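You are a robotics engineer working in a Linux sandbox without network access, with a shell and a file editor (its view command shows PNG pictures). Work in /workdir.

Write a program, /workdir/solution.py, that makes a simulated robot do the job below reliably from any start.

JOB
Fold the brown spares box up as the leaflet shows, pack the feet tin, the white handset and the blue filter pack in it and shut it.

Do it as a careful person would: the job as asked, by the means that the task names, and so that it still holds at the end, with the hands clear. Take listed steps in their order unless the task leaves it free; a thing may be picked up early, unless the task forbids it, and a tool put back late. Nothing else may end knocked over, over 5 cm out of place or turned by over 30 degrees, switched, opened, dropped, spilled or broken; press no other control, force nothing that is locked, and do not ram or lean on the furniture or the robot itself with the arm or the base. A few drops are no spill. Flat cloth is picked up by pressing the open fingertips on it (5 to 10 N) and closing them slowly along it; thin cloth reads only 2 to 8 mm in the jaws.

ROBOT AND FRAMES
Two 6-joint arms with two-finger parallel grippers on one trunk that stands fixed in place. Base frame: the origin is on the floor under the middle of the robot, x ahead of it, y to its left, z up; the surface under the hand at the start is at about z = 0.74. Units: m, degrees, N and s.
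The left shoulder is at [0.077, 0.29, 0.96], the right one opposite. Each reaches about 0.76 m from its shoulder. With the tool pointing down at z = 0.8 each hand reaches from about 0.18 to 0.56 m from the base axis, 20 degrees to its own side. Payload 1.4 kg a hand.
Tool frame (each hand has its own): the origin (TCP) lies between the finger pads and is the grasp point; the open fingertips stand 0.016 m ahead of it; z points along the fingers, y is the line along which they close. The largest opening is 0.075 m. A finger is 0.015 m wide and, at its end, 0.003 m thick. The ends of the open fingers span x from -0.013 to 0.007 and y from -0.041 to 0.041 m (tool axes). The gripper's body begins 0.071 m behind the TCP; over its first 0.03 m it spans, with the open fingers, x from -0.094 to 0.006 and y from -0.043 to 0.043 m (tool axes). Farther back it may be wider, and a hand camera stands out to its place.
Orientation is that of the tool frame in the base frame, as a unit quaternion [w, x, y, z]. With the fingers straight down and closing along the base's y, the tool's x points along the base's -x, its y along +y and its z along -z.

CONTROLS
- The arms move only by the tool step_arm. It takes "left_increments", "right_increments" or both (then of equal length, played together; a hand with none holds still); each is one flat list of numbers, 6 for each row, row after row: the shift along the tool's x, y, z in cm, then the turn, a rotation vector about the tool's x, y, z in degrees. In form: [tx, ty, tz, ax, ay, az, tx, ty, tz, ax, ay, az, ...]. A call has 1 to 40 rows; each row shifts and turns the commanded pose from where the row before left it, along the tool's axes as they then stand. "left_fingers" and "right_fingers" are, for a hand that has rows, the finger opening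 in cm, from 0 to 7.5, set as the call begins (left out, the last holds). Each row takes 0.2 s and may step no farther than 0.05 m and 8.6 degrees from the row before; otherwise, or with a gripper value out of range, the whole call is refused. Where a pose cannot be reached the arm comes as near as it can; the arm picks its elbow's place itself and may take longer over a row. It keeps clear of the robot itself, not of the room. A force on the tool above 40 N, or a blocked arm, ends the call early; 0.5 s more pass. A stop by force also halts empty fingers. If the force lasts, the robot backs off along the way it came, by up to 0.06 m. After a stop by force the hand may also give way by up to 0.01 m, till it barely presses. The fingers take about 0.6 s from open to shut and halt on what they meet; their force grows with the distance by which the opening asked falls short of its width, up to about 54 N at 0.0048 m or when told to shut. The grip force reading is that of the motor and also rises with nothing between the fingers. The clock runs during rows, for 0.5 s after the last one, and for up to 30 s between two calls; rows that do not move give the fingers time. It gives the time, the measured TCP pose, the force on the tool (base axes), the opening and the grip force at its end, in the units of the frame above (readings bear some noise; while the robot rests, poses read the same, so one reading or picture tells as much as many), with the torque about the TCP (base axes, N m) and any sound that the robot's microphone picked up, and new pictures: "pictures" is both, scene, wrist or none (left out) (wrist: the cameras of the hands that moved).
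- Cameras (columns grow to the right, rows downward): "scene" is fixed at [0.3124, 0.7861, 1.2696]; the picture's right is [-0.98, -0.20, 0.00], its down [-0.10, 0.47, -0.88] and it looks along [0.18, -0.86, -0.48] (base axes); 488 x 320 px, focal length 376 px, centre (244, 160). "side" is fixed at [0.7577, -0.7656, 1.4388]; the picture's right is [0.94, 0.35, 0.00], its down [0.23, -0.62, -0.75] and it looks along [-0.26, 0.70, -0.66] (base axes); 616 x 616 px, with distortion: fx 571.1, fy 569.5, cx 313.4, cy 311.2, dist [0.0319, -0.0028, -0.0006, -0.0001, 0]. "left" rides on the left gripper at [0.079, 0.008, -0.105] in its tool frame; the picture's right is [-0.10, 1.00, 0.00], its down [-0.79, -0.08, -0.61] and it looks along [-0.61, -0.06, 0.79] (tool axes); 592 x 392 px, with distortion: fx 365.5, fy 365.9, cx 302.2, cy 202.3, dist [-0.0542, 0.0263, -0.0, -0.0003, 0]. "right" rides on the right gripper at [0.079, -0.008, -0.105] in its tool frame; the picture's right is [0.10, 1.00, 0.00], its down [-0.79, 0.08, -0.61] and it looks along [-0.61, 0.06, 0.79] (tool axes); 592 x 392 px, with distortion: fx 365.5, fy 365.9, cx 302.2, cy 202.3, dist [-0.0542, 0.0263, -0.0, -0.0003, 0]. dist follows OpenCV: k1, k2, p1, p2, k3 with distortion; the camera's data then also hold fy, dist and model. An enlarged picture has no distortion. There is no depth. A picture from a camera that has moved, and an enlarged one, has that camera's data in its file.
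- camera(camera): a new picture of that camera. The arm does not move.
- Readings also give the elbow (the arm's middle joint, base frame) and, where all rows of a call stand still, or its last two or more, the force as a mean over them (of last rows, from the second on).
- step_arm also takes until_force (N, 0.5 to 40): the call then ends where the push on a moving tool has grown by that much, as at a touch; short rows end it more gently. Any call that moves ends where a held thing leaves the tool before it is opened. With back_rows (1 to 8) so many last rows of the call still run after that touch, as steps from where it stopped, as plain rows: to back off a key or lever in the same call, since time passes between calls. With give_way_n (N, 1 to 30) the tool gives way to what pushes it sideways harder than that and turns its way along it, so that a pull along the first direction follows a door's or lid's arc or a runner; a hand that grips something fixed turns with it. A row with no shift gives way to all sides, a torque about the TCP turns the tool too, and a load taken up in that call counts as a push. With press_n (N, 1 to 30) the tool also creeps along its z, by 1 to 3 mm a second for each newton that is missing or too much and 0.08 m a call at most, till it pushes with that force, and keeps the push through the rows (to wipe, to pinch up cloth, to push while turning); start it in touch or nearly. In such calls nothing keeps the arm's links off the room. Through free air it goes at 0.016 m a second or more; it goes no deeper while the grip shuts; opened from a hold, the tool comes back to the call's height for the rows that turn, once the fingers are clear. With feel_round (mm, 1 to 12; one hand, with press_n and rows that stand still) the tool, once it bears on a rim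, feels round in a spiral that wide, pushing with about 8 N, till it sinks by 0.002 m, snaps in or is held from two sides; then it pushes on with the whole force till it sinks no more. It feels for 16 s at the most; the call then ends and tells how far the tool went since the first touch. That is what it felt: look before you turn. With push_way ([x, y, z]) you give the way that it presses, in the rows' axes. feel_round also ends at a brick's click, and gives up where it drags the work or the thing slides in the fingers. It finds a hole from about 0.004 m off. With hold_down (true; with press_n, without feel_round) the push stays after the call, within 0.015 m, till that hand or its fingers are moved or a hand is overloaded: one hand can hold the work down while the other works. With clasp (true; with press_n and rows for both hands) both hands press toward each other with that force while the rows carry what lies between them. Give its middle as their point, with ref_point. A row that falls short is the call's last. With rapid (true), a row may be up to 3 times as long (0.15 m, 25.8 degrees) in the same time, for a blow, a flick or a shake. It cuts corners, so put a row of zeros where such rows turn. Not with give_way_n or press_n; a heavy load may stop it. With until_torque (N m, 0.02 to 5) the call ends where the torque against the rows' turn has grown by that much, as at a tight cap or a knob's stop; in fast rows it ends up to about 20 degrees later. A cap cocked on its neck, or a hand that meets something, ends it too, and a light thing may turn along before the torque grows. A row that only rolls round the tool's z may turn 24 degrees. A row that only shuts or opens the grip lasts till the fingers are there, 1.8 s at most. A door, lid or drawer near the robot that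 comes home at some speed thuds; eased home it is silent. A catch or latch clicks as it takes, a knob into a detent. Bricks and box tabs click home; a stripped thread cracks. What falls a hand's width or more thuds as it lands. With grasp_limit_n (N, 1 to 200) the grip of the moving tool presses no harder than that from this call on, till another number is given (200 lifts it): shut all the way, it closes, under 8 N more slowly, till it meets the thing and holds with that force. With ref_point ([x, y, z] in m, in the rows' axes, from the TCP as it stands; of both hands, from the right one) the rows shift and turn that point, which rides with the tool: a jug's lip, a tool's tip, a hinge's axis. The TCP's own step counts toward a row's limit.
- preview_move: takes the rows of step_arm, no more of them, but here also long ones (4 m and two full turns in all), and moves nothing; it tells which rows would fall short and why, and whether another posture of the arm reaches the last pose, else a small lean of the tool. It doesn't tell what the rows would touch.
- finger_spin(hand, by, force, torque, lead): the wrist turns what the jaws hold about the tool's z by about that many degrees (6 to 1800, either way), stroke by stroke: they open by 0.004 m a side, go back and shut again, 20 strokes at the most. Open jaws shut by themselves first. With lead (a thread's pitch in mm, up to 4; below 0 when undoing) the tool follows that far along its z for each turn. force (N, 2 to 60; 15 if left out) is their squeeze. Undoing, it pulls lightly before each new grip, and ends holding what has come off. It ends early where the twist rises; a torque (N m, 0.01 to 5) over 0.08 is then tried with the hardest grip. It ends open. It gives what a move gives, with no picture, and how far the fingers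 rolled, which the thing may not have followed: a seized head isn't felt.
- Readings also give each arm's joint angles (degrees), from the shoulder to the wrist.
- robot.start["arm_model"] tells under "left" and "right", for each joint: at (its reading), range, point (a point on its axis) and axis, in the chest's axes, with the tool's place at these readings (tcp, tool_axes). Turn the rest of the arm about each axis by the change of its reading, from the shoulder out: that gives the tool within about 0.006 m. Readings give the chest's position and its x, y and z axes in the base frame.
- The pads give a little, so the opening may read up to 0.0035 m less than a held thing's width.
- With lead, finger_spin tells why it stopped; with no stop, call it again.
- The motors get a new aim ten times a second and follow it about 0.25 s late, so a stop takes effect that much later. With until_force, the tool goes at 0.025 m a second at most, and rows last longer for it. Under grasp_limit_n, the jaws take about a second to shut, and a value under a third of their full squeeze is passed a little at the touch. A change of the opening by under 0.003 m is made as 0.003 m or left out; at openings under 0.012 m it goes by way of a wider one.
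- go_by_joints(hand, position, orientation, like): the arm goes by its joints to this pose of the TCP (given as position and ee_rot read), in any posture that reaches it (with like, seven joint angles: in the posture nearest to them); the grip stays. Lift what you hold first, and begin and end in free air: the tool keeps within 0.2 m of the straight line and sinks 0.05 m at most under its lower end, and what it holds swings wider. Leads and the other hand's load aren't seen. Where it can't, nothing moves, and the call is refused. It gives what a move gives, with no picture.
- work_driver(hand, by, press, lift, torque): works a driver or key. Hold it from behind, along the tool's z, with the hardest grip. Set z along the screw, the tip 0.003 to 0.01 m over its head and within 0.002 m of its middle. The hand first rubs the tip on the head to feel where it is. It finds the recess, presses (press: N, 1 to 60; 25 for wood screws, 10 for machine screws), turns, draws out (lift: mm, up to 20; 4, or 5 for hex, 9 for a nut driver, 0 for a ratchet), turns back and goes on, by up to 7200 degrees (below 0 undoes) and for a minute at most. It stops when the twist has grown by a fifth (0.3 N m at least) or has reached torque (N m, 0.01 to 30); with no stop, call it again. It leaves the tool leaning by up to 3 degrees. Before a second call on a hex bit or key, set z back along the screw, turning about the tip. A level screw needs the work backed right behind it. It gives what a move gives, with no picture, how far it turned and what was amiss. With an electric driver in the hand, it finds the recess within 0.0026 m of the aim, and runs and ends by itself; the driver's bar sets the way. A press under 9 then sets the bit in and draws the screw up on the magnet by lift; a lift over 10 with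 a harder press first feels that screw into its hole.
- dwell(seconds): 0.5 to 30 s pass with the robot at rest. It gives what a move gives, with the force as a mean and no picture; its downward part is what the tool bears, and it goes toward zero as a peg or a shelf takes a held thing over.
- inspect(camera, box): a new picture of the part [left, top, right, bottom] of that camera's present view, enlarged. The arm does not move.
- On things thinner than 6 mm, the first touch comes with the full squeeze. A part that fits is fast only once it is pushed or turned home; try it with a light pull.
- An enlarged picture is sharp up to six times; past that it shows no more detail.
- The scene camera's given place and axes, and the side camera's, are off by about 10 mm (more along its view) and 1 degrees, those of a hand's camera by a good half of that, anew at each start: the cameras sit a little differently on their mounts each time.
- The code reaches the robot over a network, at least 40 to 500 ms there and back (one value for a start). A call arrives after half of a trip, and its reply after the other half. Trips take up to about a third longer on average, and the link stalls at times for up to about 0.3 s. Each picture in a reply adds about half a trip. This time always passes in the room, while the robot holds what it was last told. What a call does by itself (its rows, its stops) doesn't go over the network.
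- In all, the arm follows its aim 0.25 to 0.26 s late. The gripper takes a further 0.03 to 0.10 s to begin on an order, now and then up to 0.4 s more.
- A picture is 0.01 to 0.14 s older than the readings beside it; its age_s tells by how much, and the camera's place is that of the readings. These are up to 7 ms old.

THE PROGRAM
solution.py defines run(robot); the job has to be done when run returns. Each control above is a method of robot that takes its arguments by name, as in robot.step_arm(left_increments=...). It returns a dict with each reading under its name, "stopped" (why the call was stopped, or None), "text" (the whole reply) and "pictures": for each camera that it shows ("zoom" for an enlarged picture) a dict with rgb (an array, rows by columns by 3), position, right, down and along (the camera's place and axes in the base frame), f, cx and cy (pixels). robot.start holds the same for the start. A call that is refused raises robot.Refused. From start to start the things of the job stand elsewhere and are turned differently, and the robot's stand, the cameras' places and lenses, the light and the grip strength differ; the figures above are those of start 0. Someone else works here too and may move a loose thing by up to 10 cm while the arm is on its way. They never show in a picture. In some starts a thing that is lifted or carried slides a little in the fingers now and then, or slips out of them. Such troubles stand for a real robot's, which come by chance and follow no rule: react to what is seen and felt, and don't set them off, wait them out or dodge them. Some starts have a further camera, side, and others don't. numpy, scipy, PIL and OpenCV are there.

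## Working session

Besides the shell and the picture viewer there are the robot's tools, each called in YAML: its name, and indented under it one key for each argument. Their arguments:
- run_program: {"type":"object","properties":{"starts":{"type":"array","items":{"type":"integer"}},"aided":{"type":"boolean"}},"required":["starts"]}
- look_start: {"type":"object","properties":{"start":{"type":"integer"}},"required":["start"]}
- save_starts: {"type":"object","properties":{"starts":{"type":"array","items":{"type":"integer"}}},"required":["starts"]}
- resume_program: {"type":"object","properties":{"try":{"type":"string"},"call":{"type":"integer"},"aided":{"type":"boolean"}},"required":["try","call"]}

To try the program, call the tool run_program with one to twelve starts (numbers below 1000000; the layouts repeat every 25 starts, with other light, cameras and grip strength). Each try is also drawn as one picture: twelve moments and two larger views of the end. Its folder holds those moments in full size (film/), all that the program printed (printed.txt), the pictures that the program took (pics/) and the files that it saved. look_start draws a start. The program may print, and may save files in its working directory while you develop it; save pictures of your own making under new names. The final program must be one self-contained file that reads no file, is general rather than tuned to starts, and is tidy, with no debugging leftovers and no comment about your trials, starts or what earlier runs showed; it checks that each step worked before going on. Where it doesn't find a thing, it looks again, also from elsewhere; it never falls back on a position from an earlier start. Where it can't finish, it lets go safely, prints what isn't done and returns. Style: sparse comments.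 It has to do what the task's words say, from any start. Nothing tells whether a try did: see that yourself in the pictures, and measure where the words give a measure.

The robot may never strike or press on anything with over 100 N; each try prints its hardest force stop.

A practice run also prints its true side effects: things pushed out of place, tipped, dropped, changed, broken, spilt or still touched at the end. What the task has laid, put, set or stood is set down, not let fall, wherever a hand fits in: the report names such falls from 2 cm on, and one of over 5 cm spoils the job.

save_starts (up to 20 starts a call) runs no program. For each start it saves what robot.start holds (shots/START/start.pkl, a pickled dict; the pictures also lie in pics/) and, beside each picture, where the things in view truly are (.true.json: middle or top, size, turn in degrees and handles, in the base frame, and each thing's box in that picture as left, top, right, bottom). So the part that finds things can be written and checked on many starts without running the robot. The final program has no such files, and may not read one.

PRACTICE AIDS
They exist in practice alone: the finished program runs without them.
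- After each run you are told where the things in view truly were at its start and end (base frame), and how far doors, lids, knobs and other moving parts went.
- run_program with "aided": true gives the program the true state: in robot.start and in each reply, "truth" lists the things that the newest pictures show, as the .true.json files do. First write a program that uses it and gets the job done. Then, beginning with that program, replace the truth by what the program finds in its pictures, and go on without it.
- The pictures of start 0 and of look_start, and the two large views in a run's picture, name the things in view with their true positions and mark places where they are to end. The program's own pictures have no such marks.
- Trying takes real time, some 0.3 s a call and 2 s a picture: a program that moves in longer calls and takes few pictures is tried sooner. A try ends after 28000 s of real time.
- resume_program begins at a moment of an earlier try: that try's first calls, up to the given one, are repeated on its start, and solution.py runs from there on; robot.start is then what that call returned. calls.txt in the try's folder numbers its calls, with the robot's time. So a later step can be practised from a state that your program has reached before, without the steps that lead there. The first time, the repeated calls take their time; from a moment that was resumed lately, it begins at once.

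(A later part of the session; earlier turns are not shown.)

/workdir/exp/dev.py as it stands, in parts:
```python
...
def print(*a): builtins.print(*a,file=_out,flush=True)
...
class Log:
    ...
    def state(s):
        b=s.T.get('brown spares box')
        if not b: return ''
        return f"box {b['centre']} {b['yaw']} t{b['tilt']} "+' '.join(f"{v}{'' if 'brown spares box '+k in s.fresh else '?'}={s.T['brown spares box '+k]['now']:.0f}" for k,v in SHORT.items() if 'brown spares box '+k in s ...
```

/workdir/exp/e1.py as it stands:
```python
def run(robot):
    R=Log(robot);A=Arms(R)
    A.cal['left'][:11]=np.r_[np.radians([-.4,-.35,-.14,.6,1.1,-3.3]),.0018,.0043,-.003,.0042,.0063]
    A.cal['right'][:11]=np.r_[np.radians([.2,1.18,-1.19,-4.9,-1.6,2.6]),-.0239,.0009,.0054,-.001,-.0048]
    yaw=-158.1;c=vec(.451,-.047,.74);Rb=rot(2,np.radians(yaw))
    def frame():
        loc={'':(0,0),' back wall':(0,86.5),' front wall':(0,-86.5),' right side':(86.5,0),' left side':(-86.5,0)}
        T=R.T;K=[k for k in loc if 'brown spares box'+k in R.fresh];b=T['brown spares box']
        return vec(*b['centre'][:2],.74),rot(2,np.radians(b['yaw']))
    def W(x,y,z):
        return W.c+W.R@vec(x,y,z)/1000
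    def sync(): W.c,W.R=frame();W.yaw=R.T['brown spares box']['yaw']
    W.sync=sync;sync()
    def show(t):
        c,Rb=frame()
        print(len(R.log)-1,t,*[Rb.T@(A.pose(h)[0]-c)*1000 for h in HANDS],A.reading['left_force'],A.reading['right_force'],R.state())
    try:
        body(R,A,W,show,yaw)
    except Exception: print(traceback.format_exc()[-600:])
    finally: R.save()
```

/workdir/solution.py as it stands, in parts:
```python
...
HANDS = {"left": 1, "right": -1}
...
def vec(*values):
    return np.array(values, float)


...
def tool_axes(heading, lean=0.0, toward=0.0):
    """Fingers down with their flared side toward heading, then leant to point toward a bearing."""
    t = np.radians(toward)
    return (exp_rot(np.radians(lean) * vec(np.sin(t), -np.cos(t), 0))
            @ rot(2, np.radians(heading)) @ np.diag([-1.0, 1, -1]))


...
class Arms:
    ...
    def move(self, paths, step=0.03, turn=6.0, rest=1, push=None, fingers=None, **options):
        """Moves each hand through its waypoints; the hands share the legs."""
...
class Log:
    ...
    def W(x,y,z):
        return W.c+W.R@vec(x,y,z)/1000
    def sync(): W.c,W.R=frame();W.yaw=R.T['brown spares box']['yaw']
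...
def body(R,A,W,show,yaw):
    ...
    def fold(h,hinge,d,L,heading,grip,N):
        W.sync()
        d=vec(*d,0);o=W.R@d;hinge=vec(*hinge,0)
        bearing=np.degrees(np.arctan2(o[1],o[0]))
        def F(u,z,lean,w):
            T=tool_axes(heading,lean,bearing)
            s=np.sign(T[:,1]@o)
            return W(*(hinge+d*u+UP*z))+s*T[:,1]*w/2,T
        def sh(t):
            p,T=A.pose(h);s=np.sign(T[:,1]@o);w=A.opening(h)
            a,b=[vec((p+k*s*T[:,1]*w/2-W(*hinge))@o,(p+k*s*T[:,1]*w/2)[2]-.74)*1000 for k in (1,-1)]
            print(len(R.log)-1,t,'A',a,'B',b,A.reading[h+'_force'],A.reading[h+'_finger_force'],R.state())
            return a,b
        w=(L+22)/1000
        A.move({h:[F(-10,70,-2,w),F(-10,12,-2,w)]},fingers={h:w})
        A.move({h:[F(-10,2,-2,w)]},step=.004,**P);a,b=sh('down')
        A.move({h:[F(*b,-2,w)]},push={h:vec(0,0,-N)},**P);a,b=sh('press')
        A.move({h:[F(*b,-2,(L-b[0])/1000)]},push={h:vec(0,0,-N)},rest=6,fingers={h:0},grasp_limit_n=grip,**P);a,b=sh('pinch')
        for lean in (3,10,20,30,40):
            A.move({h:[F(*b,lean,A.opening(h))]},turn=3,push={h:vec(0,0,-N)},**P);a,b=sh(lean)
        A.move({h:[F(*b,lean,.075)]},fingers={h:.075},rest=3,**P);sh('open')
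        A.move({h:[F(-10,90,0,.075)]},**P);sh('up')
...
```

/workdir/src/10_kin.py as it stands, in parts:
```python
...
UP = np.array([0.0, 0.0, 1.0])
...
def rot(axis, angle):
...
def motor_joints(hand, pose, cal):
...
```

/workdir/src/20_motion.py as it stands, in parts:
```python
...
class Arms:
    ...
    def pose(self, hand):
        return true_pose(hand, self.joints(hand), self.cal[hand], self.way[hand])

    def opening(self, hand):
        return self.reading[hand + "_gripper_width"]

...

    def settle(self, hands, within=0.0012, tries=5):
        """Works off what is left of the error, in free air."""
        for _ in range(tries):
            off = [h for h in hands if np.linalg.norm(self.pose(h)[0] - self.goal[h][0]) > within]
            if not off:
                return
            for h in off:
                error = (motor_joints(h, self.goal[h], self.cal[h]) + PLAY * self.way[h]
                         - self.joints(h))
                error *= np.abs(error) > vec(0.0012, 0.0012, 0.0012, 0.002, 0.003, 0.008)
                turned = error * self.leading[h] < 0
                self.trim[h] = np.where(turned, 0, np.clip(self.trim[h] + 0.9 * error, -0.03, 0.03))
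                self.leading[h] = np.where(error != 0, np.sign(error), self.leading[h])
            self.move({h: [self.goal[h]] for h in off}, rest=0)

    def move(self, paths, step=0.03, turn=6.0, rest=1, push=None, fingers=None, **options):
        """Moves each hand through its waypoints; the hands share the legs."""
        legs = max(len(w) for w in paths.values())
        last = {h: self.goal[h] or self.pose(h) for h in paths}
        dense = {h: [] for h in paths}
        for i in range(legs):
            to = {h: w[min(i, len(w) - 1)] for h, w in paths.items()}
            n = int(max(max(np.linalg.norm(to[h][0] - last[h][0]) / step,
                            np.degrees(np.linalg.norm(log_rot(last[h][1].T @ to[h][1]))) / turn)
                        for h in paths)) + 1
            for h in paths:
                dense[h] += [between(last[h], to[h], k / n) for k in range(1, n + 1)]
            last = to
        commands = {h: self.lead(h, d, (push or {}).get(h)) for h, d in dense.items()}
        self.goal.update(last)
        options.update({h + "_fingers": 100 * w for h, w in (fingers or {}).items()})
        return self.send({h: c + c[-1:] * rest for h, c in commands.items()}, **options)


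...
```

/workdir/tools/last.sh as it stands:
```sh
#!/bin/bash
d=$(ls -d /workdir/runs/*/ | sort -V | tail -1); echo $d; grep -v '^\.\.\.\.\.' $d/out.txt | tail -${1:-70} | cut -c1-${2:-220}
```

```bash
cd /workdir && tools/last.sh 80
```

```text
/workdir/runs/014_start0/
^^^^^^^^^^^^^^^^^^^^^^^^^^^^^^^^^^^^^^^^^^^^
  File "solution.py", line 280, in move
    return self.send({h: c + c[-1:] * rest for h, c in commands.items()}, **options)
           ~~~~~~~~~^^^^^^^^^^^^^^^^^^^^^^^^^^^^^^^^^^^^^^^^^^^^^^^^^^^^^^^^^^^^^^^^
  File "solution.py", line 215, in send
    raise Failed(check)
<run_path>.Failed: left hand would fall short: row 8, 9, 10, 11, 12, 13, 14 (row 8: the arm would meet the other arm; short by 0.005 m and 2.0 degrees; no clear posture reaches the last pose from here; it does with the t
```

```bash
cd /workdir && python3 - <<'E'
s=open('solution.py').read()
s=s.replace("""        W.sync()
        d=vec""","""        A.move({k:[(vec(.35,.3*v,.92),tool_axes(0))] for k,v in HANDS.items()},**P)
        W.sync()
        d=vec""")
open('solution.py','w').write(s)
E
```

```text
(no output)
```

run_program:
  starts: [0]
  aided: true

```text
start 0: the program ran to its end; ended at 19 s after 16 calls; force stops 0; side effects: sb box is still touched; picture: runs/015_start0/film.png
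truly, at the start (base frame, m): brown spares box middle [0.451, -0.047, 0.742], turned -158.0 degrees; feet tin middle [0.399, 0.304, 0.752], turned -49.0 degrees; brown spares box inside top [0.451, -0.048, 0.744], turned -158.0 degrees; white handset middle [0.643, 0.059, 0.748], turned 117.0 degrees; blue filter pack middle [0.663, -0.431, 0.75], turned -158.0 degrees; brown spares box right back ear middle [0.39, -0.188, 0.742], turned to -0.0 degrees (shut 90.0, open 0.0); brown spares box inner wall middle [0.391, 0.102, 0.742], turned to -0.0 degrees (shut 90.0, open 0.0); brown spares box right side middle [0.349, -0.088, 0.742], turned to 0.1 degrees (shut 90.0, open 0.0); brown spares box wall top middle [0.4, 0.079, 0.742], turned to -0.0 degrees (shut 90.0, open 0.0); brown spares box right front ear middle [0.308, 0.016, 0.742], turned to 0.0 degrees (shut 90.0, open 0.0); brown spares box front wall middle [0.41, 0.055, 0.742], turned to -0.0 degrees (shut 90.0, open 0.0); brown spares box right lid wing middle [0.44, -0.285, 0.742], turned to 0.0 degrees (shut 90.0, open 0.0); brown spares box back wall middle [0.492, -0.148, 0.742], turned to 0.0 degrees (shut 90.0, open 0.0); brown spares box left front ear middle [0.51, 0.098, 0.743], turned to -0.0 degrees (shut 90.0, open 0.0); brown spares box lid middle [0.531, -0.245, 0.742], turned to -0.0 degrees (shut 90.0, open 0.0); brown spares box left back ear middle [0.592, -0.107, 0.743], turned to -0.0 degrees (shut 90.0, open 0.0)
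truly, at the end (base frame, m): brown spares box middle [0.444, -0.048, 0.741], turned -158.0 degrees; feet tin middle [0.399, 0.304, 0.752], turned -49.0 degrees; brown spares box inside top [0.445, -0.05, 0.743], turned -158.0 degrees; white handset middle [0.643, 0.059, 0.748], turned 117.0 degrees; blue filter pack middle [0.663, -0.431, 0.75], turned -158.0 degrees; brown spares box right side middle [0.343, -0.09, 0.741], turned to 0.0 degrees (shut 90.0, open 0.0); brown spares box right front ear middle [0.301, 0.014, 0.742], turned to 0.0 degrees (shut 90.0, open 0.0); brown spares box front wall middle [0.403, 0.053, 0.742], turned to 0.0 degrees (shut 90.0, open 0.0); brown spares box right back ear middle [0.385, -0.19, 0.742], turned to 0.0 degrees (shut 90.0, open 0.0); brown spares box wall top middle [0.393, 0.077, 0.742], turned to -0.0 degrees (shut 90.0, open 0.0); brown spares box inner wall middle [0.383, 0.1, 0.742], turned to -0.0 degrees (shut 90.0, open 0.0); brown spares box back wall middle [0.486, -0.149, 0.742], turned to 0.7 degrees (shut 90.0, open 0.0); brown spares box left side middle [0.545, -0.007, 0.741], turned to -0.0 degrees (shut 90.0, open 0.0); brown spares box right lid wing middle [0.435, -0.286, 0.743], turned to 0.0 degrees (shut 90.0, open 0.0); brown spares box left front ear middle [0.502, 0.097, 0.741], turned to 0.0 degrees (shut 90.0, open 0.0); brown spares box left back ear middle [0.586, -0.107, 0.741], turned to 0.0 degrees (shut 90.0, open 0.0)
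truly, parts that move: brown spares box right back ear turns from 90 (shut) to 0 (open) degrees: -0 at the start, -0 to -0 on the way, 0 at the end; brown spares box inner wall turns from 90 (shut) to 0 (open) degrees: -0 at the start, -0 to -0 on the way, -0 at the end; brown spares box right side turns from 90 (shut) to 0 (open) degrees: 0.1 at the start, 0 to 11.7 on the way, 0 at the end; brown spares box wall top turns from 90 (shut) to 0 (open) degrees: -0 at the start, -0 to -0 on the way, -0 at the end; brown spares box right front ear turns from 90 (shut) to 0 (open) degrees: 0 at the start, 0 to 0 on the way, 0 at the end; brown spares box front wall turns from 90 (shut) to 0 (open) degrees: -0 at the start, -0 to -0 on the way, 0 at the end; brown spares box right lid wing turns from 90 (shut) to 0 (open) degrees: 0 at the start, 0 to 0 on the way, 0 at the end; brown spares box back wall turns from 90 (shut) to 0 (open) degrees: 0 at the start, 0 to 0.7 on the way, 0.7 at the end
```

```bash
cd /workdir && tools/last.sh 80
```

```text
/workdir/runs/015_start0/
6 down A [59.1  2. ] B [-7.8  4.2] [-1.0, -0.6, 4.8] 0.1 box [0.451, -0.047, 0.742] -158.0 t0 
8 press A [60.6  2. ] B [-6.4  4.2] [3.5, -4.1, 9.4] 0.1 box [0.451, -0.047, 0.742] -158.0 t0 
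10 pinch A [50.1  0.3] B [-0.3  2.1] [-3.5, 0.6, 13.1] 7.6 box [0.446, -0.048, 0.742] -158.0 t0 
12 3 A [50.1  3.7] B [-0.1  2.6] [-3.2, 1.8, 13.6] 6.6 box [0.446, -0.048, 0.742] -158.0 t0 sR=4
14 10 A [49.   9.5] B [-0.6  2.7] [-3.9, 1.0, 13.1] 4.4 box [0.446, -0.048, 0.741] -158.0 t0 sR=12
16 20 A [31.9 13.5] B [1.4 3.5] [1.7, -1.9, 13.4] 0.1 box [0.445, -0.048, 0.742] -158.0 t0 
ine 351, in fold
    A.move({h:[F(*b,lean,A.opening(h))]},turn=3,push={h:vec(0,0,-N)},**P);a,b=sh(lean)
    ~~~~~~^^^^^^^^^^^^^^^^^^^^^^^^^^^^^^^^^^^^^^^^^^^^^^^^^^^^^^^^^^^^^^^
  File "solution.py", line 277, in move
    commands = {h: self.lead(h, d, (push or {}).get(h)) for h, d in dense.items()}
                   ~~~~~~~~~^^^^^^^^^^^^^^^^^^^^^^^^^^^
  File "solution.py", line 236, in lead
    raise Failed(f"a pose of the {hand} hand is out of reach {pose[0]} {np.degrees(q)}")
<run_path>.Failed: a pose of the left hand is out of reach [ 0.3 -0.1  0.8] [-44.7  88.6  10.9  90.7 -24.   28.4]
```

```bash
cd /workdir
cat > exp/e2.py <<'E'
P=dict(pictures='scene')
def park(A): A.move({k:[(vec(.35,.3*v,.92),tool_axes(0))] for k,v in HANDS.items()},**P)
def drag(R,A,W,show,to=(.40,.03),yaw1=-180):
    yaw=W.yaw;c0=W.c
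    pts={'left':vec(50,-60,0)/1000,'right':vec(50,220,0)/1000}
    def at(t,z):
        y=yaw+(yaw1-yaw)*t;c=c0+(vec(*to,.74)-c0)*t
        return {h:(c+rot(2,np.radians(y))@p+UP*z,tool_axes(y+180)) for h,p in pts.items()}
    A.move({h:[at(0,.06)[h],at(0,.012)[h]] for h in HANDS},fingers={h:.04 for h in HANDS})
    A.move({h:[at(0,.002)[h]] for h in HANDS},step=.004,**P);show('down')
    F={h:vec(0,0,-6) for h in HANDS}
    A.move({h:[at(0,.002)[h]] for h in HANDS},push=F,**P);show('press')
    for t in (.33,.66,1):
        A.move({h:[at(t,.002)[h]] for h in HANDS},push=F,step=.008,**P);show('drag')
    A.move({h:[A.pose(h)] for h in HANDS})
    A.move({h:[(A.pose(h)[0]+UP*.05,A.pose(h)[1])] for h in HANDS},**P);show('up')
E
cat exp/e1.py exp/e2.py - <<'E' | tools/build.sh
def body(R,A,W,show,yaw):
    drag(R,A,W,show)
    def fold(h,hinge,d,L,heading,grip,N,back=10,top=40):
        park(A)
        W.sync();heading+=W.yaw
        d=vec(*d,0);o=W.R@d;hinge=vec(*hinge,0)
        bearing=np.degrees(np.arctan2(o[1],o[0]))
        def F(u,z,lean,w):
            T=tool_axes(heading,lean,bearing)
            s=np.sign(T[:,1]@o)
            return W(*(hinge+d*u+UP*z))+s*T[:,1]*w/2,T
        def sh(t):
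            p,T=A.pose(h);s=np.sign(T[:,1]@o);w=A.opening(h)
            a,b=[vec((p+k*s*T[:,1]*w/2-W(*hinge))@o,(p+k*s*T[:,1]*w/2)[2]-.74)*1000 for k in (1,-1)]
            print(len(R.log)-1,t,'A',a,'B',b,A.reading[h+'_force'],A.reading[h+'_finger_force'],R.state())
            return a,b
        w=min(.075,(L+12+back)/1000)
        try:
            A.move({h:[F(-back,90,-2,w),F(-back,12,-2,w)]},fingers={h:w})
            A.move({h:[F(-back,2,-2,w)]},step=.004,**P);a,b=sh('down')
            A.move({h:[F(*b,-2,w)]},push={h:vec(0,0,-N)},**P);a,b=sh('press')
            A.move({h:[F(*b,-2,(L-b[0])/1000)]},push={h:vec(0,0,-N)},rest=6,fingers={h:0},grasp_limit_n=grip,**P);a,b=sh('pinch')
            for lean in range(5,top+1,7):
                A.move({h:[F(*b,lean,A.opening(h))]},turn=3,push={h:vec(0,0,-N)},**P);a,b=sh(lean)
                if A.opening(h)<.02: break
        except Failed as e: print(str(e)[:150])
        A.move({h:[A.pose(h)]},fingers={h:.075},rest=3,**P);sh('open')
        A.move({h:[F(-10,90,0,.075)]},**P);sh('up')
    fold('left',(86.5,-30),(1,0),45,90,12,22)
    fold('left',(0,-138.3),(0,-1),45,180,10,20,18)
    fold('right',(82,220),(1,0),37,270,10,20)
    fold('right',(0,294.6),(0,1),37,180,15,25)
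    fold('left',(-105,-83.2),(0,-1),60,180,7,15,6)
E
```

```text
(no output)
```

run_program:
  starts: [0]
  aided: true

```text
start 0: the program ran to its end; ended at 143 s after 122 calls; force stops 0; side effects: none; picture: runs/016_start0/film.png
truly, at the start (base frame, m): brown spares box middle [0.451, -0.047, 0.742], turned -158.0 degrees; feet tin middle [0.399, 0.304, 0.752], turned -49.0 degrees; brown spares box inside top [0.451, -0.048, 0.744], turned -158.0 degrees; white handset middle [0.643, 0.059, 0.748], turned 117.0 degrees; blue filter pack middle [0.663, -0.431, 0.75], turned -158.0 degrees; brown spares box right back ear middle [0.39, -0.188, 0.742], turned to -0.0 degrees (shut 90.0, open 0.0); brown spares box inner wall middle [0.391, 0.102, 0.742], turned to -0.0 degrees (shut 90.0, open 0.0); brown spares box right side middle [0.349, -0.088, 0.742], turned to 0.1 degrees (shut 90.0, open 0.0); brown spares box wall top middle [0.4, 0.079, 0.742], turned to -0.0 degrees (shut 90.0, open 0.0); brown spares box right front ear middle [0.308, 0.016, 0.742], turned to 0.0 degrees (shut 90.0, open 0.0); brown spares box front wall middle [0.41, 0.055, 0.742], turned to -0.0 degrees (shut 90.0, open 0.0); brown spares box right lid wing middle [0.44, -0.285, 0.742], turned to 0.0 degrees (shut 90.0, open 0.0); brown spares box back wall middle [0.492, -0.148, 0.742], turned to 0.0 degrees (shut 90.0, open 0.0); brown spares box left front ear middle [0.51, 0.098, 0.743], turned to -0.0 degrees (shut 90.0, open 0.0); brown spares box lid middle [0.531, -0.245, 0.742], turned to -0.0 degrees (shut 90.0, open 0.0); brown spares box left back ear middle [0.592, -0.107, 0.743], turned to -0.0 degrees (shut 90.0, open 0.0)
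truly, at the end (base frame, m): brown spares box middle [0.416, 0.026, 0.742], turned -173.0 degrees; feet tin middle [0.399, 0.304, 0.752], turned -49.0 degrees; brown spares box inside top [0.416, 0.024, 0.743], turned -173.0 degrees; white handset middle [0.643, 0.059, 0.748], turned 117.0 degrees; blue filter pack middle [0.663, -0.431, 0.75], turned -158.0 degrees; brown spares box left front ear middle [0.511, 0.15, 0.742], turned to 0.5 degrees (shut 90.0, open 0.0); brown spares box left side middle [0.524, 0.039, 0.742], turned to -0.0 degrees (shut 90.0, open 0.0); brown spares box front wall middle [0.403, 0.134, 0.742], turned to 0.0 degrees (shut 90.0, open 0.0); brown spares box wall top middle [0.4, 0.16, 0.742], turned to 6.4 degrees (shut 90.0, open 0.0); brown spares box inner wall middle [0.397, 0.185, 0.744], turned to -1.1 degrees (shut 90.0, open 0.0); brown spares box lid flap middle [0.453, -0.284, 0.748], turned to 19.5 degrees (shut 90.0, open 0.0); brown spares box right lid wing middle [0.343, -0.201, 0.743], turned to 3.4 degrees (shut 90.0, open 0.0); brown spares box left back ear middle [0.537, -0.069, 0.742], turned to 0.0 degrees (shut 90.0, open 0.0); brown spares box right front ear middle [0.295, 0.124, 0.742], turned to 0.1 degrees (shut 90.0, open 0.0); brown spares box lid middle [0.441, -0.186, 0.742], turned to 0.0 degrees (shut 90.0, open 0.0); brown spares box back wall middle [0.429, -0.083, 0.742], turned to -0.0 degrees (shut 90.0, open 0.0)
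truly, parts that move: brown spares box right back ear turns from 90 (shut) to 0 (open) degrees: -0 at the start, -0 to 0.6 on the way, 0.6 at the end; brown spares box inner wall turns from 90 (shut) to 0 (open) degrees: -0 at the start, -1.1 to 14.1 on the way, -1.1 at the end; brown spares box right side turns from 90 (shut) to 0 (open) degrees: 0.1 at the start, 0.1 to 0.3 on the way, 0.2 at the end; brown spares box wall top turns from 90 (shut) to 0 (open) degrees: -0 at the start, -0 to 20.8 on the way, 6.4 at the end; brown spares box right front ear turns from 90 (shut) to 0 (open) degrees: 0 at the start, 0 to 0.1 on the way, 0.1 at the end; brown spares box front wall turns from 90 (shut) to 0 (open) degrees: -0 at the start, -0 to 0.4 on the way, 0 at the end; brown spares box right lid wing turns from 90 (shut) to 0 (open) degrees: 0 at the start, 0 to 16.4 on the way, 3.4 at the end; brown spares box back wall turns from 90 (shut) to 0 (open) degrees: 0 at the start, -0.1 to 0.3 on the way, -0 at the end
```

```bash
cd /workdir && tools/last.sh 80
```

```text
/workdir/runs/016_start0/
4 down [ 49.7 -60.8   4.3] [ 51.7 220.4   2.8] [0.6, 1.7, 4.1] [1.3, 0.1, 1.5] box [0.451, -0.047, 0.742] -158.0 t0 
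6 press [ 50.  -61.3   3.3] [ 52.4 220.2   1.6] [0.6, 0.4, 10.3] [1.5, 1.1, 10.0] box [0.451, -0.047, 0.742] -158.0 t0 wL=2
8 drag [ 48.4 -62.3   1.6] [ 54.8 215.8   2.8] [2.4, -3.9, 4.7] [3.2, -1.5, 4.2] box [0.441, -0.034, 0.742] -161.0 t0 wL=2
10 drag [ 46.9 -62.6   1.3] [ 65.8 209.8   3.2] [1.8, -3.7, 4.5] [5.2, -2.8, 6.0] box [0.425, -0.009, 0.742] -165.0 t0 wL=2
12 drag [ 47.2 -62.2   2. ] [ 71.5 207.6   3.4] [2.9, -4.8, 4.3] [4.6, -1.8, 6.2] box [0.409, 0.02, 0.742] -171.0 t0 wL?=2
16 up [ 51.7 -62.4  53.4] [ 67.9 204.3  53.5] [-0.1, 0.9, -1.0] [-0.1, 0.9, -1.9] box [0.414, 0.017, 0.742] -172.0 t0 wL?=2
22 down A [58.8  2.1] B [-8.1  4.2] [0.0, -0.1, 1.6] 0.2 box [0.414, 0.017, 0.742] -172.0 t0 wL?=2
24 press A [59.1 -0.9] B [-7.8  2.5] [-0.2, -3.8, 16.0] 0.1 box [0.414, 0.017, 0.741] -172.0 t0 wL?=2
26 pinch A [51.3 -1.6] B [-6.4  1.7] [-6.9, -2.8, 23.4] 15.2 box [0.414, 0.017, 0.741] -172.0 t0 wL?=2
28 5 A [34.4  3.7] B [-4.7  2. ] [-1.3, -0.8, 21.9] 0.0 box [0.413, 0.017, 0.741] -172.0 t0 wL?=2
30 12 A [5.  3.8] B [-2.7  2.5] [0.7, 0.1, 21.1] 0.1 box [0.412, 0.017, 0.741] -172.0 t0 wL?=2
32 open A [50.6 19.4] B [-22.7   4.5] [-3.1, -0.5, 4.8] 0.0 box [0.424, 0.019, 0.742] -173.0 t0 wL?=2
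34 up A [65.3 89.7] B [-9.8 89.6] [1.7, -1.9, -0.9] 0.1 box [0.426, 0.02, 0.742] -174.0 t0 wL?=2
40 down A [57.9  1. ] B [-17.2   3.5] [0.6, 0.4, 1.1] 0.0 box [0.426, 0.02, 0.742] -174.0 t0 wL?=2
42 press A [58.3 -0.3] B [-16.5   2.2] [2.8, -1.1, 13.5] 0.0 box [0.426, 0.02, 0.742] -174.0 t0 wL?=2
44 pinch A [48.9 -1. ] B [-13.1   1.2] [0.1, 1.0, 20.6] 12.7 box [0.426, 0.023, 0.742] -174.0 t0 wL?=2
46 5 A [48.4  4.8] B [-13.1   1.1] [-0.3, 3.4, 19.7] 11.2 box [0.426, 0.023, 0.742] -174.0 t0 wt=4 iw=4 wL?=2
48 12 A [46.5 12.5] B [-13.5   1.5] [0.0, 2.6, 20.7] 7.7 box [0.426, 0.023, 0.742] -174.0 t0 wt=9 iw=8 wL?=2
50 19 A [43.2 20. ] B [-12.2   1.9] [0.2, 1.5, 20.2] 9.5 box [0.426, 0.023, 0.742] -174.0 t0 wt=14 iw=13 wL?=2
52 26 A [40.  25.6] B [-9.4  2. ] [1.0, 1.9, 19.8] 6.8 box [0.426, 0.023, 0.742] -174.0 t0 wt=21 iw=14 wL?=2
54 33 A [31.2 25.7] B [-5.5  2. ] [0.4, 0.9, 18.8] 0.1 box [0.426, 0.022, 0.742] -174.0 t0 wt=6 iw=-1 wL?=2
56 40 A [1.8 2.2] B [1.8 2.2] [1.9, -1.4, 15.2] 23.5 box [0.425, 0.027, 0.742] -173.0 t0 wt=6 iw=-1 wL?=2
58 open A [51.6 56.5] B [-0.4  3.9] [-1.0, 2.8, 8.8] 0.0 box [0.424, 0.027, 0.742] -173.0 t0 wt=6 iw=-1 wL?=2
60 up A [65.7 90.1] B [-9.  89.5] [2.6, -1.0, -0.7] 0.1 box [0.422, 0.023, 0.742] -173.0 t0 wt=6 iw=-1 wL?=2
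66 down A [52.2  2.7] B [-6.6  4.3] [-0.8, 0.5, 4.2] 0.1 box [0.422, 0.023, 0.742] -173.0 t0 wt=6 iw=-1 wL=1
68 press A [53.9  1.6] B [-5.2  3.9] [-0.4, 0.8, 17.0] 0.1 box [0.422, 0.023, 0.742] -173.0 t0 wt=6 iw=-1 wL=1
70 pinch A [35.9  2.4] B [-4.6  3.8] [-3.2, 1.1, 22.1] 13.7 box [0.421, 0.023, 0.742] -173.0 t0 wt=6 iw=-1 wL=1
72 5 A [36.4  7.2] B [-4.   3.7] [-3.0, 0.6, 22.3] 11.7 box [0.421, 0.023, 0.742] -173.0 t0 wt=6 iw=-1 wR=8 wL=1
74 12 A [35.  11.9] B [-4.1  3.6] [-3.7, 0.4, 20.7] 9.8 box [0.421, 0.023, 0.742] -173.0 t0 wt=6 iw=-1 wR=16 wL=1
76 19 A [15.3  9.2] B [-2.2  3.6] [0.0, 0.3, 17.3] 0.1 box [0.42, 0.023, 0.742] -173.0 t0 wt=6 iw=-1 wR=3 wL=1
78 open A [66.1 32.9] B [-1.6  2.6] [-4.8, 0.2, 7.6] 0.1 box [0.419, 0.023, 0.742] -173.0 t0 wt=6 iw=-1 wR=3 wL=1
80 up A [67.1 89.7] B [-7.7 89. ] [1.6, 1.3, 0.6] 0.0 box [0.42, 0.022, 0.742] -173.0 t0 wt=6 iw=-1 wR=3 wL=1
86 down A [48.9  0.7] B [-9.9  2.7] [0.3, -0.2, 1.8] 0.1 box [0.42, 0.022, 0.742] -173.0 t0 wt=6 iw=-1 wR=3 wL=1
88 press A [49.1 -1.1] B [-9.4  1.3] [2.6, -2.8, 18.8] 0.0 box [0.42, 0.022, 0.742] -173.0 t0 wt=6 iw=-1 wR=3 wL=1
90 pinch A [38.4 -1.7] B [-8.8  0.9] [2.0, -3.5, 21.6] 13.4 box [0.42, 0.021, 0.742] -173.0 t0 wt=6 iw=-1 wR=3 wL=1
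92 5 A [38.1  4.5] B [-8.8  2. ] [3.0, -2.1, 22.9] 11.4 box [0.42, 0.021, 0.742] -173.0 t0 wt=6 iw=-1 wR=3 wL=1 fl=8
94 12 A [37.  10.7] B [-8.7  2.7] [1.8, -2.8, 20.9] 9.4 box [0.42, 0.021, 0.742] -173.0 t0 wt=6 iw=-1 wR=3 wL=1 fl=18
96 19 A [34.1 16.1] B [-9.4  2.7] [-0.4, -2.5, 27.1] 11.4 box [0.42, 0.021, 0.742] -173.0 t0 wt=6 iw=-1 wR=3 wL=1 fl=27
98 26 A [30.3 21.3] B [-9.6  2.7] [-1.1, -1.6, 27.3] 9.8 box [0.42, 0.021, 0.742] -173.0 t0 wt=6 iw=-1 wR=3 wL=1 fl=37
100 33 A [29.1 21.9] B [1.2 2.8] [1.6, -4.5, 22.5] 6.7 box [0.42, 0.021, 0.742] -173.0 t0 wt=6 iw=-1 wR=3 wL=1 fl=40
102 40 A [27.1 24. ] B [1.6 2.6] [-0.2, -0.4, 26.8] 10.5 box [0.42, 0.021, 0.742] -173.0 t0 wt=6 iw=-1 wR=3 wL=1 fl=44
104 open A [54.2 55.2] B [2.1 3.1] [0.6, -2.4, 6.4] 0.1 box [0.42, 0.021, 0.742] -173.0 t0 wt=6 iw=-1 wR=3 wL=1 fl=20
106 up A [66.8 87.2] B [-7.4 86.6] [0.5, -0.3, -0.2] 0.0 box [0.416, 0.024, 0.742] -173.0 t0 wt=6 iw=-1 wR=3 wL=1 fl=20
112 down A [69.1 -0.1] B [-5.7  2.6] [-0.3, 1.1, 1.0] 0.1 box [0.416, 0.024, 0.741] -173.0 t0 wt=6 iw=-1 wR=3 wL?=1 fl=20
114 press A [69.6 -1. ] B [-5.1  1.5] [3.3, -1.8, 12.0] 0.1 box [0.416, 0.024, 0.742] -173.0 t0 wt=6 iw=-1 wR=3 wL?=1 fl=20
116 pinch A [63.4 -1.9] B [-2.2  0.3] [-2.8, 1.6, 17.6] 9.2 box [0.416, 0.027, 0.742] -173.0 t0 wt=6 iw=-1 wR=3 wL?=1 fl=20
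118 5 A [63.   3.9] B [-2.2  0.2] [-3.1, 2.5, 15.9] 7.4 box [0.416, 0.027, 0.742] -173.0 t0 feL=6 wt=6 iw=-1 wR=3 wL?=1 fl=20
a pose of the left hand is out of reach [0.5 0.1 0.7] [-19.9  86.6  12.6  86.2   9.5 -24.5]
120 open A [69.1  7.3] B [-5.8  3.1] [3.3, -1.5, 0.9] 0.0 box [0.416, 0.026, 0.742] -173.0 t0 wt=6 iw=-1 wR=3 wL?=1 fl=20
122 up A [62.2 90.8] B [-12.9  91.1] [1.8, -1.0, -0.6] 0.0 box [0.416, 0.026, 0.742] -173.0 t0 wt=6 iw=-1 wR=3 wL?=1 fl=20
```

```bash
cd /workdir
cat >> exp/e2.py <<'E'
def edge(R,A,W,h,hinge,d,L,heading):
    W.sync();heading+=W.yaw
    d=vec(*d,0);o=W.R@d;hinge=vec(*hinge,0)
    bearing=np.degrees(np.arctan2(o[1],o[0]))
    def F(u,z,lean,w):
        T=tool_axes(heading,lean,bearing)
        s=np.sign(tool_axes(heading)[:,1]@o)
        return W(*(hinge+d*u+UP*z))+s*T[:,1]*w/2,T
    def sh(t):
        p,T=A.pose(h);s=np.sign(tool_axes(heading)[:,1]@o);w=A.opening(h)
        a,b=[vec((p+k*s*T[:,1]*w/2-W(*hinge))@o,(p+k*s*T[:,1]*w/2)[2]-.74)*1000 for k in (1,-1)]
        f=np.array(A.reading[h+'_force'])
        print(len(R.log)-1,t,'A',a,'B',b,vec(f@o,f[2]),A.reading[h+'_finger_force'],R.state())
        return a,b
    return F,sh
def lift(A,h,F,sh,L,grip,N,back,top,turn=8):
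    w=min(.075,(L+10+back)/1000)
    A.move({h:[F(-back,90,-3,w),F(-back,12,-3,w)]},fingers={h:w})
    A.move({h:[F(-back,1,-3,w)]},step=.004,**P);a,b=sh('down')
    A.move({h:[F(*b,-3,(L-b[0])/1000)]},push={h:vec(0,0,-8)},rest=5,fingers={h:0},grasp_limit_n=6,**P);a,b=sh('pinch')
    A.move({h:[F(*b,-3,A.opening(h))]},push={h:vec(0,0,-N)},**P);a,b=sh('press')
    A.move({h:[F(*b,l,A.opening(h)) for l in np.linspace(-3,top,6)]},turn=turn,push={h:vec(0,0,-N)},grasp_limit_n=grip,**P);a,b=sh('roll')
    A.move({h:[F(*b,top,.075)]},fingers={h:.075},rest=2,**P);sh('open')
    A.move({h:[F(-10,90,0,.075)]},**P);sh('up')
E
cat exp/e1.py exp/e2.py - <<'E' | tools/build.sh
def body(R,A,W,show,yaw):
    drag(R,A,W,lambda t:0,(.385,.05),-188)
    park(A)
    F,sh=edge(R,A,W,'left',(86.5,-30),(1,0),45,90)
    lift(A,'left',F,sh,45,15,25,12,30)
    park(A)
    F,sh=edge(R,A,W,'right',(0,294.6),(0,1),37,180)
    lift(A,'right',F,sh,37,15,25,12,35)
    F,sh=edge(R,A,W,'right',(0,294.6),(0,1),37,180)
    H=tool_axes(0)
    A.move({'left':[(W(20,0,90),H),(W(20,0,2),H)]},fingers={'left':.05},step=.015)
    A.move({'left':[(W(20,0,2),H)]},push={'left':vec(0,0,-20)})
    h='right'
    A.move({h:[F(50,60,-20,0),F(45,5,-20,0)]},fingers={h:0},step=.015,**P);sh('out')
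    for top in (60,90,120,150):
        for a in range(30,top+1,30):
            t=np.radians(a);A.move({h:[F(26*np.cos(t)+4*np.sin(t),2+26*np.sin(t)-4*np.cos(t),min(a-50,40),0)]},step=.006,**P);sh(a)
        A.move({h:[F(20,35,10,0),F(50,10,-20,0)]},**P);sh('free')
E
```

```text
(no output)
```

run_program:
  starts: [0]
  aided: true

```text
start 0: the program ran to its end; ended at 115 s after 90 calls; force stops 0; side effects: sb box is still touched; picture: runs/017_start0/film.png
truly, at the start (base frame, m): brown spares box middle [0.451, -0.047, 0.742], turned -158.0 degrees; feet tin middle [0.399, 0.304, 0.752], turned -49.0 degrees; brown spares box inside top [0.451, -0.048, 0.744], turned -158.0 degrees; white handset middle [0.643, 0.059, 0.748], turned 117.0 degrees; blue filter pack middle [0.663, -0.431, 0.75], turned -158.0 degrees; brown spares box right back ear middle [0.39, -0.188, 0.742], turned to -0.0 degrees (shut 90.0, open 0.0); brown spares box inner wall middle [0.391, 0.102, 0.742], turned to -0.0 degrees (shut 90.0, open 0.0); brown spares box right side middle [0.349, -0.088, 0.742], turned to 0.1 degrees (shut 90.0, open 0.0); brown spares box wall top middle [0.4, 0.079, 0.742], turned to -0.0 degrees (shut 90.0, open 0.0); brown spares box right front ear middle [0.308, 0.016, 0.742], turned to 0.0 degrees (shut 90.0, open 0.0); brown spares box front wall middle [0.41, 0.055, 0.742], turned to -0.0 degrees (shut 90.0, open 0.0); brown spares box right lid wing middle [0.44, -0.285, 0.742], turned to 0.0 degrees (shut 90.0, open 0.0); brown spares box back wall middle [0.492, -0.148, 0.742], turned to 0.0 degrees (shut 90.0, open 0.0); brown spares box left front ear middle [0.51, 0.098, 0.743], turned to -0.0 degrees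 (shut 90.0, open 0.0); brown spares box lid middle [0.531, -0.245, 0.742], turned to -0.0 degrees (shut 90.0, open 0.0); brown spares box left back ear middle [0.592, -0.107, 0.743], turned to -0.0 degrees (shut 90.0, open 0.0)
truly, at the end (base frame, m): brown spares box middle [0.402, 0.043, 0.741], turned 179.0 degrees; feet tin middle [0.399, 0.304, 0.752], turned -49.0 degrees; brown spares box inside top [0.402, 0.041, 0.743], turned 179.0 degrees; white handset middle [0.643, 0.059, 0.748], turned 117.0 degrees; blue filter pack middle [0.663, -0.431, 0.75], turned -158.0 degrees; brown spares box lid flap middle [0.395, -0.27, 0.742], turned to 0.0 degrees (shut 90.0, open 0.0); brown spares box right side middle [0.293, 0.046, 0.741], turned to 0.0 degrees (shut 90.0, open 0.0); brown spares box front wall middle [0.405, 0.152, 0.742], turned to 0.0 degrees (shut 90.0, open 0.0); brown spares box back wall middle [0.4, -0.066, 0.741], turned to 0.0 degrees (shut 90.0, open 0.0); brown spares box left side middle [0.511, 0.04, 0.742], turned to 0.0 degrees (shut 90.0, open 0.0); brown spares box wall top middle [0.405, 0.178, 0.742], turned to 0.1 degrees (shut 90.0, open 0.0); brown spares box lid middle [0.397, -0.17, 0.741], turned to -0.0 degrees (shut 90.0, open 0.0); brown spares box right back ear middle [0.291, -0.063, 0.742], turned to 0.3 degrees (shut 90.0, open 0.0); brown spares box right front ear middle [0.296, 0.157, 0.742], turned to 0.0 degrees (shut 90.0, open 0.0); brown spares box inner wall middle [0.406, 0.204, 0.742], turned to 0.1 degrees (shut 90.0, open 0.0); brown spares box left lid wing middle [0.496, -0.175, 0.742], turned to 1.3 degrees (shut 90.0, open 0.0)
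truly, parts that move: brown spares box right back ear turns from 90 (shut) to 0 (open) degrees: -0 at the start, -0 to 0.3 on the way, 0.3 at the end; brown spares box inner wall turns from 90 (shut) to 0 (open) degrees: -0 at the start, -0 to 0.1 on the way, 0.1 at the end; brown spares box right side turns from 90 (shut) to 0 (open) degrees: 0.1 at the start, -0 to 1.5 on the way, 0 at the end; brown spares box wall top turns from 90 (shut) to 0 (open) degrees: -0 at the start, -0 to 0.1 on the way, 0.1 at the end; brown spares box right front ear turns from 90 (shut) to 0 (open) degrees: 0 at the start, -0.2 to 0.1 on the way, 0 at the end; brown spares box front wall turns from 90 (shut) to 0 (open) degrees: -0 at the start, -0.2 to -0 on the way, 0 at the end; brown spares box right lid wing turns from 90 (shut) to 0 (open) degrees: 0 at the start, 0 to 0.2 on the way, 0.2 at the end; brown spares box back wall turns from 90 (shut) to 0 (open) degrees: 0 at the start, 0 to 0.2 on the way, 0 at the end
```

```bash
cd /workdir && tools/last.sh 80
```

```text
/workdir/runs/017_start0/
22 down A [56.7  0.7] B [-10.3   3.9] [-0.3  3.2] 0.0 box [0.397, 0.038, 0.741] 180.0 t0 wL?=1
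24 pinch A [43.3  1.8] B [-1.2  4. ] [1.5 1.2] 0.1 box [0.399, 0.038, 0.742] 179.0 t0 wL?=1
26 press A [40.3  0.3] B [11.1  1.6] [-0.6 23.1] 19.7 box [0.404, 0.037, 0.742] 179.0 t0 wL?=1
28 roll A [13.3  5. ] B [9.9 3.2] [-2.4 22.4] 0.1 box [0.403, 0.037, 0.742] 179.0 t0 wL?=1
30 open A [77.2 44.8] B [13.   5.8] [-3.4  0.8] 0.1 box [0.401, 0.037, 0.741] 179.0 t0 wL?=1
32 up A [66.9 90.2] B [-8.2 89.4] [-1.1  0.3] 0.1 box [0.401, 0.037, 0.742] 179.0 t0 wL?=1
38 down A [47.2  0.4] B [-11.8   3.3] [1.8 4.6] 0.1 box [0.401, 0.037, 0.742] 179.0 t0 wL=1
40 pinch A [32.9  1.1] B [-4.9  2.9] [0.9 2.1] 2.0 box [0.401, 0.042, 0.742] 179.0 t0 wL=1 fl=1
42 press A [30.   1.5] B [1.6 2.9] [ 1.1 17.1] 5.0 box [0.402, 0.046, 0.742] 179.0 t0 wL=1
44 roll A [0.1 3.5] B [-0.4  3.2] [-2.8 22.9] 0.1 box [0.402, 0.045, 0.742] 179.0 t0 wL=1
46 open A [64.8 48.5] B [5.1 3.9] [-1.3  0.4] 0.1 box [0.402, 0.043, 0.742] 179.0 t0 wL=1
48 up A [66.4 88.1] B [-8.1 87.3] [-0.4 -1.4] 0.0 box [0.402, 0.043, 0.742] 179.0 t0 wL=1
54 out A [63.5  1.1] B [29.7 13.2] [3.7 6.1] 0.5 box [0.402, 0.043, 0.741] 179.0 t0 wL?=1
56 30 A [24.7  7.1] B [24.4  7.2] [ 0.3 -0.3] 0.1 box [0.402, 0.043, 0.741] 179.0 t0 wL=1
58 60 A [13.5 21.2] B [13.2 21.1] [ 0.2 -0.9] 0.0 box [0.402, 0.043, 0.741] 179.0 t0 wL=1
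60 free A [52.9  9.4] B [52.6  9.5] [-1.1  1.2] 0.1 box [0.402, 0.043, 0.741] 179.0 t0 wL=1
62 30 A [23.8  8.4] B [23.5  8.5] [ 0.2 -1.5] 0.1 box [0.402, 0.043, 0.741] 179.0 t0 wL=1
64 60 A [13.5 20.9] B [13.2 20.9] [1.2 0.1] 0.0 box [0.402, 0.043, 0.741] 179.0 t0 wL=1
66 90 A [ 1.4 25.2] B [ 1.2 25. ] [1.3 0.7] 0.1 box [0.402, 0.043, 0.741] 179.0 t0 wL=1
68 free A [52.9  9.5] B [52.6  9.6] [-1.   0.5] 0.1 box [0.402, 0.043, 0.741] 179.0 t0 wL=1
70 30 A [24.6  7.2] B [24.3  7.3] [ 1.8 -1.7] 0.1 box [0.402, 0.043, 0.741] 179.0 t0 wL=1
72 60 A [13.5 22. ] B [13.2 21.9] [0.2 1.5] 0.0 box [0.402, 0.043, 0.741] 179.0 t0 wL=1
74 90 A [ 1.3 25.6] B [ 1.  25.4] [1.9 0.1] 0.1 box [0.402, 0.043, 0.741] 179.0 t0 wL=1
76 120 A [-9.8 25.8] B [-10.1  25.6] [2.8 1.3] 0.1 box [0.402, 0.043, 0.741] 179.0 t0 wL=1
78 free A [52.   8.7] B [51.7  8.8] [-0.3  1. ] 0.0 box [0.402, 0.043, 0.741] 179.0 t0 wL=1
80 30 A [24.3  6.7] B [24.   6.8] [ 0.9 -1.4] 0.1 box [0.402, 0.043, 0.741] 179.0 t0 wL=1
82 60 A [13.3 21.6] B [13.  21.6] [1.2 0.7] 0.2 box [0.402, 0.043, 0.741] 179.0 t0 wL=1
84 90 A [ 0.9 25.8] B [ 0.7 25.6] [ 2.  -0.1] 0.0 box [0.402, 0.043, 0.741] 179.0 t0 wL=1
86 120 A [-10.4  25.1] B [-10.6  24.9] [2.3 1.1] 0.0 box [0.402, 0.043, 0.741] 179.0 t0 wL=1
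88 150 A [-20.3  17.8] B [-20.6  17.7] [3.1 1.2] 0.0 box [0.402, 0.043, 0.741] 179.0 t0 wL=1
90 free A [51.8  8.8] B [51.5  8.9] [-1.1  1. ] 0.0 box [0.402, 0.043, 0.741] 179.0 t0 wL=1
```

```bash
cd /workdir && python3 - <<'E'
s=open('src/20_motion.py').read()
old=s[s.index("    def settle"):s.index("    def move(")]
new='''    def bear(self, forces, poses=None, rest=1, **options):
        """Pushes from where the hands stand, or from poses close by."""
        for h in forces:
            self.goal[h] = (poses or {}).get(h) or self.pose(h)
            self.aimed[h] = motor_joints(h, self.goal[h], self.cal[h])
            self.leading[h] = np.zeros(6)
        return self.move({h: [self.goal[h]] for h in forces}, push=forces, rest=rest, **options)

'''
s=s.replace(old,new)
open('src/20_motion.py','w').write(s)
s=open('exp/e2.py').read()
s=s[:s.index("def lift")]+'''def lift(A,h,F,sh,L,grip,N,back,top,turn=8,t0=-2):
  for k in range(3):
    w=min(.075,(L+8+back)/1000)
    A.move({h:[F(-back,90,t0,w),F(-back,12,t0,w)]},fingers={h:w})
    A.move({h:[F(-back,1,t0,w)]},step=.004,**P);a,b=sh('down')
    A.bear({h:-UP*N*.8},**P);a,b=sh('press')
    A.bear({h:-UP*N*.8},{h:F(*b,t0,(L-b[0])/1000)},rest=2,fingers={h:0},grasp_limit_n=grip,**P);a,b=sh('pinch')
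    if A.opening(h)>L/1000-.004:
        A.move({h:[F(*b,l,(L-b[0])/1000) for l in np.linspace(t0,top,6)]},turn=turn,push={h:vec(0,0,-N)},**P);a,b=sh('roll')
    ok=A.opening(h)>L/1000-.006
    A.move({h:[F(*b,top,.075)]},fingers={h:.075},rest=2,**P)
    A.move({h:[F(-10,90,0,.075)]},**P);sh('up')
    if ok: return True
'''
open('exp/e2.py','w').write(s)
E
cat exp/e1.py exp/e2.py - <<'E' | tools/build.sh
def body(R,A,W,show,yaw):
    drag(R,A,W,lambda t:0,(.385,.05),-188)
    park(A)
    F,sh=edge(R,A,W,'left',(86.5,-30),(1,0),45,90)
    lift(A,'left',F,sh,45,17,25,14,30)
    park(A)
    F,sh=edge(R,A,W,'right',(0,294.6),(0,1),37,180)
    if not lift(A,'right',F,sh,37,15,25,14,35): return
    F,sh=edge(R,A,W,'right',(0,294.6),(0,1),37,180)
    H=tool_axes(0)
    A.move({'left':[(W(20,0,90),H),(W(20,0,2),H)]},fingers={'left':.05},step=.015)
    A.bear({'left':vec(0,0,-20)})
    h='right'
    A.move({h:[F(50,60,-20,0)]},fingers={h:0},rest=5)
    A.move({h:[F(45,5,-20,0)]},step=.015,**P);sh('out')
    for top in (60,90,120,150):
        for a in range(30,top+1,30):
            t=np.radians(a);A.move({h:[F(26*np.cos(t)+4*np.sin(t),2+26*np.sin(t)-4*np.cos(t),min(a-50,40),0)]},step=.006,**P);sh(a)
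        A.move({h:[F(20,35,10,0),F(50,10,-20,0)]},**P);sh('free')
E
```

```text
(no output)
```

run_program:
  starts: [0]
  aided: true

```text
start 0: the program ran to its end; ended at 116 s after 92 calls; force stops 0; side effects: sb box is still touched; picture: runs/018_start0/film.png
truly, at the start (base frame, m): brown spares box middle [0.451, -0.047, 0.742], turned -158.0 degrees; feet tin middle [0.399, 0.304, 0.752], turned -49.0 degrees; brown spares box inside top [0.451, -0.048, 0.744], turned -158.0 degrees; white handset middle [0.643, 0.059, 0.748], turned 117.0 degrees; blue filter pack middle [0.663, -0.431, 0.75], turned -158.0 degrees; brown spares box right back ear middle [0.39, -0.188, 0.742], turned to -0.0 degrees (shut 90.0, open 0.0); brown spares box inner wall middle [0.391, 0.102, 0.742], turned to -0.0 degrees (shut 90.0, open 0.0); brown spares box right side middle [0.349, -0.088, 0.742], turned to 0.1 degrees (shut 90.0, open 0.0); brown spares box wall top middle [0.4, 0.079, 0.742], turned to -0.0 degrees (shut 90.0, open 0.0); brown spares box right front ear middle [0.308, 0.016, 0.742], turned to 0.0 degrees (shut 90.0, open 0.0); brown spares box front wall middle [0.41, 0.055, 0.742], turned to -0.0 degrees (shut 90.0, open 0.0); brown spares box right lid wing middle [0.44, -0.285, 0.742], turned to 0.0 degrees (shut 90.0, open 0.0); brown spares box back wall middle [0.492, -0.148, 0.742], turned to 0.0 degrees (shut 90.0, open 0.0); brown spares box left front ear middle [0.51, 0.098, 0.743], turned to -0.0 degrees (shut 90.0, open 0.0); brown spares box lid middle [0.531, -0.245, 0.742], turned to -0.0 degrees (shut 90.0, open 0.0); brown spares box left back ear middle [0.592, -0.107, 0.743], turned to -0.0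 degrees (shut 90.0, open 0.0)
truly, at the end (base frame, m): brown spares box middle [0.398, 0.04, 0.741], turned 179.0 degrees; feet tin middle [0.399, 0.304, 0.752], turned -49.0 degrees; brown spares box inside top [0.398, 0.038, 0.743], turned 179.0 degrees; white handset middle [0.643, 0.059, 0.748], turned 117.0 degrees; blue filter pack middle [0.663, -0.431, 0.75], turned -158.0 degrees; brown spares box lid flap middle [0.395, -0.262, 0.758], turned to 66.7 degrees (shut 90.0, open 0.0); brown spares box right side middle [0.289, 0.041, 0.747], turned to 15.0 degrees (shut 90.0, open 0.0); brown spares box front wall middle [0.399, 0.149, 0.742], turned to 0.2 degrees (shut 90.0, open 0.0); brown spares box back wall middle [0.397, -0.069, 0.741], turned to 0.0 degrees (shut 90.0, open 0.0); brown spares box left side middle [0.507, 0.039, 0.742], turned to 0.0 degrees (shut 90.0, open 0.0); brown spares box wall top middle [0.399, 0.175, 0.742], turned to 0.0 degrees (shut 90.0, open 0.0); brown spares box lid middle [0.396, -0.173, 0.741], turned to -0.0 degrees (shut 90.0, open 0.0); brown spares box right front ear middle [0.291, 0.153, 0.748], turned to 0.5 degrees (shut 90.0, open 0.0); brown spares box right back ear middle [0.289, -0.068, 0.747], turned to 0.4 degrees (shut 90.0, open 0.0); brown spares box inner wall middle [0.399, 0.2, 0.742], turned to -0.1 degrees (shut 90.0, open 0.0); brown spares box right lid wing middle [0.296, -0.175, 0.742], turned to 0.1 degrees (shut 90.0, open 0.0)
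truly, parts that move: brown spares box right back ear turns from 90 (shut) to 0 (open) degrees: -0 at the start, -0 to 0.4 on the way, 0.4 at the end; brown spares box inner wall turns from 90 (shut) to 0 (open) degrees: -0 at the start, -0.1 to -0 on the way, -0.1 at the end; brown spares box right side turns from 90 (shut) to 0 (open) degrees: 0.1 at the start, 0.1 to 38 on the way, 15 at the end; brown spares box wall top turns from 90 (shut) to 0 (open) degrees: -0 at the start, -0 to -0 on the way, 0 at the end; brown spares box right front ear turns from 90 (shut) to 0 (open) degrees: 0 at the start, 0 to 0.5 on the way, 0.5 at the end; brown spares box front wall turns from 90 (shut) to 0 (open) degrees: -0 at the start, -0 to 0.3 on the way, 0.2 at the end; brown spares box right lid wing turns from 90 (shut) to 0 (open) degrees: 0 at the start, 0 to 0.1 on the way, 0.1 at the end; brown spares box back wall turns from 90 (shut) to 0 (open) degrees: 0 at the start, -0.1 to 0.3 on the way, 0 at the end
```

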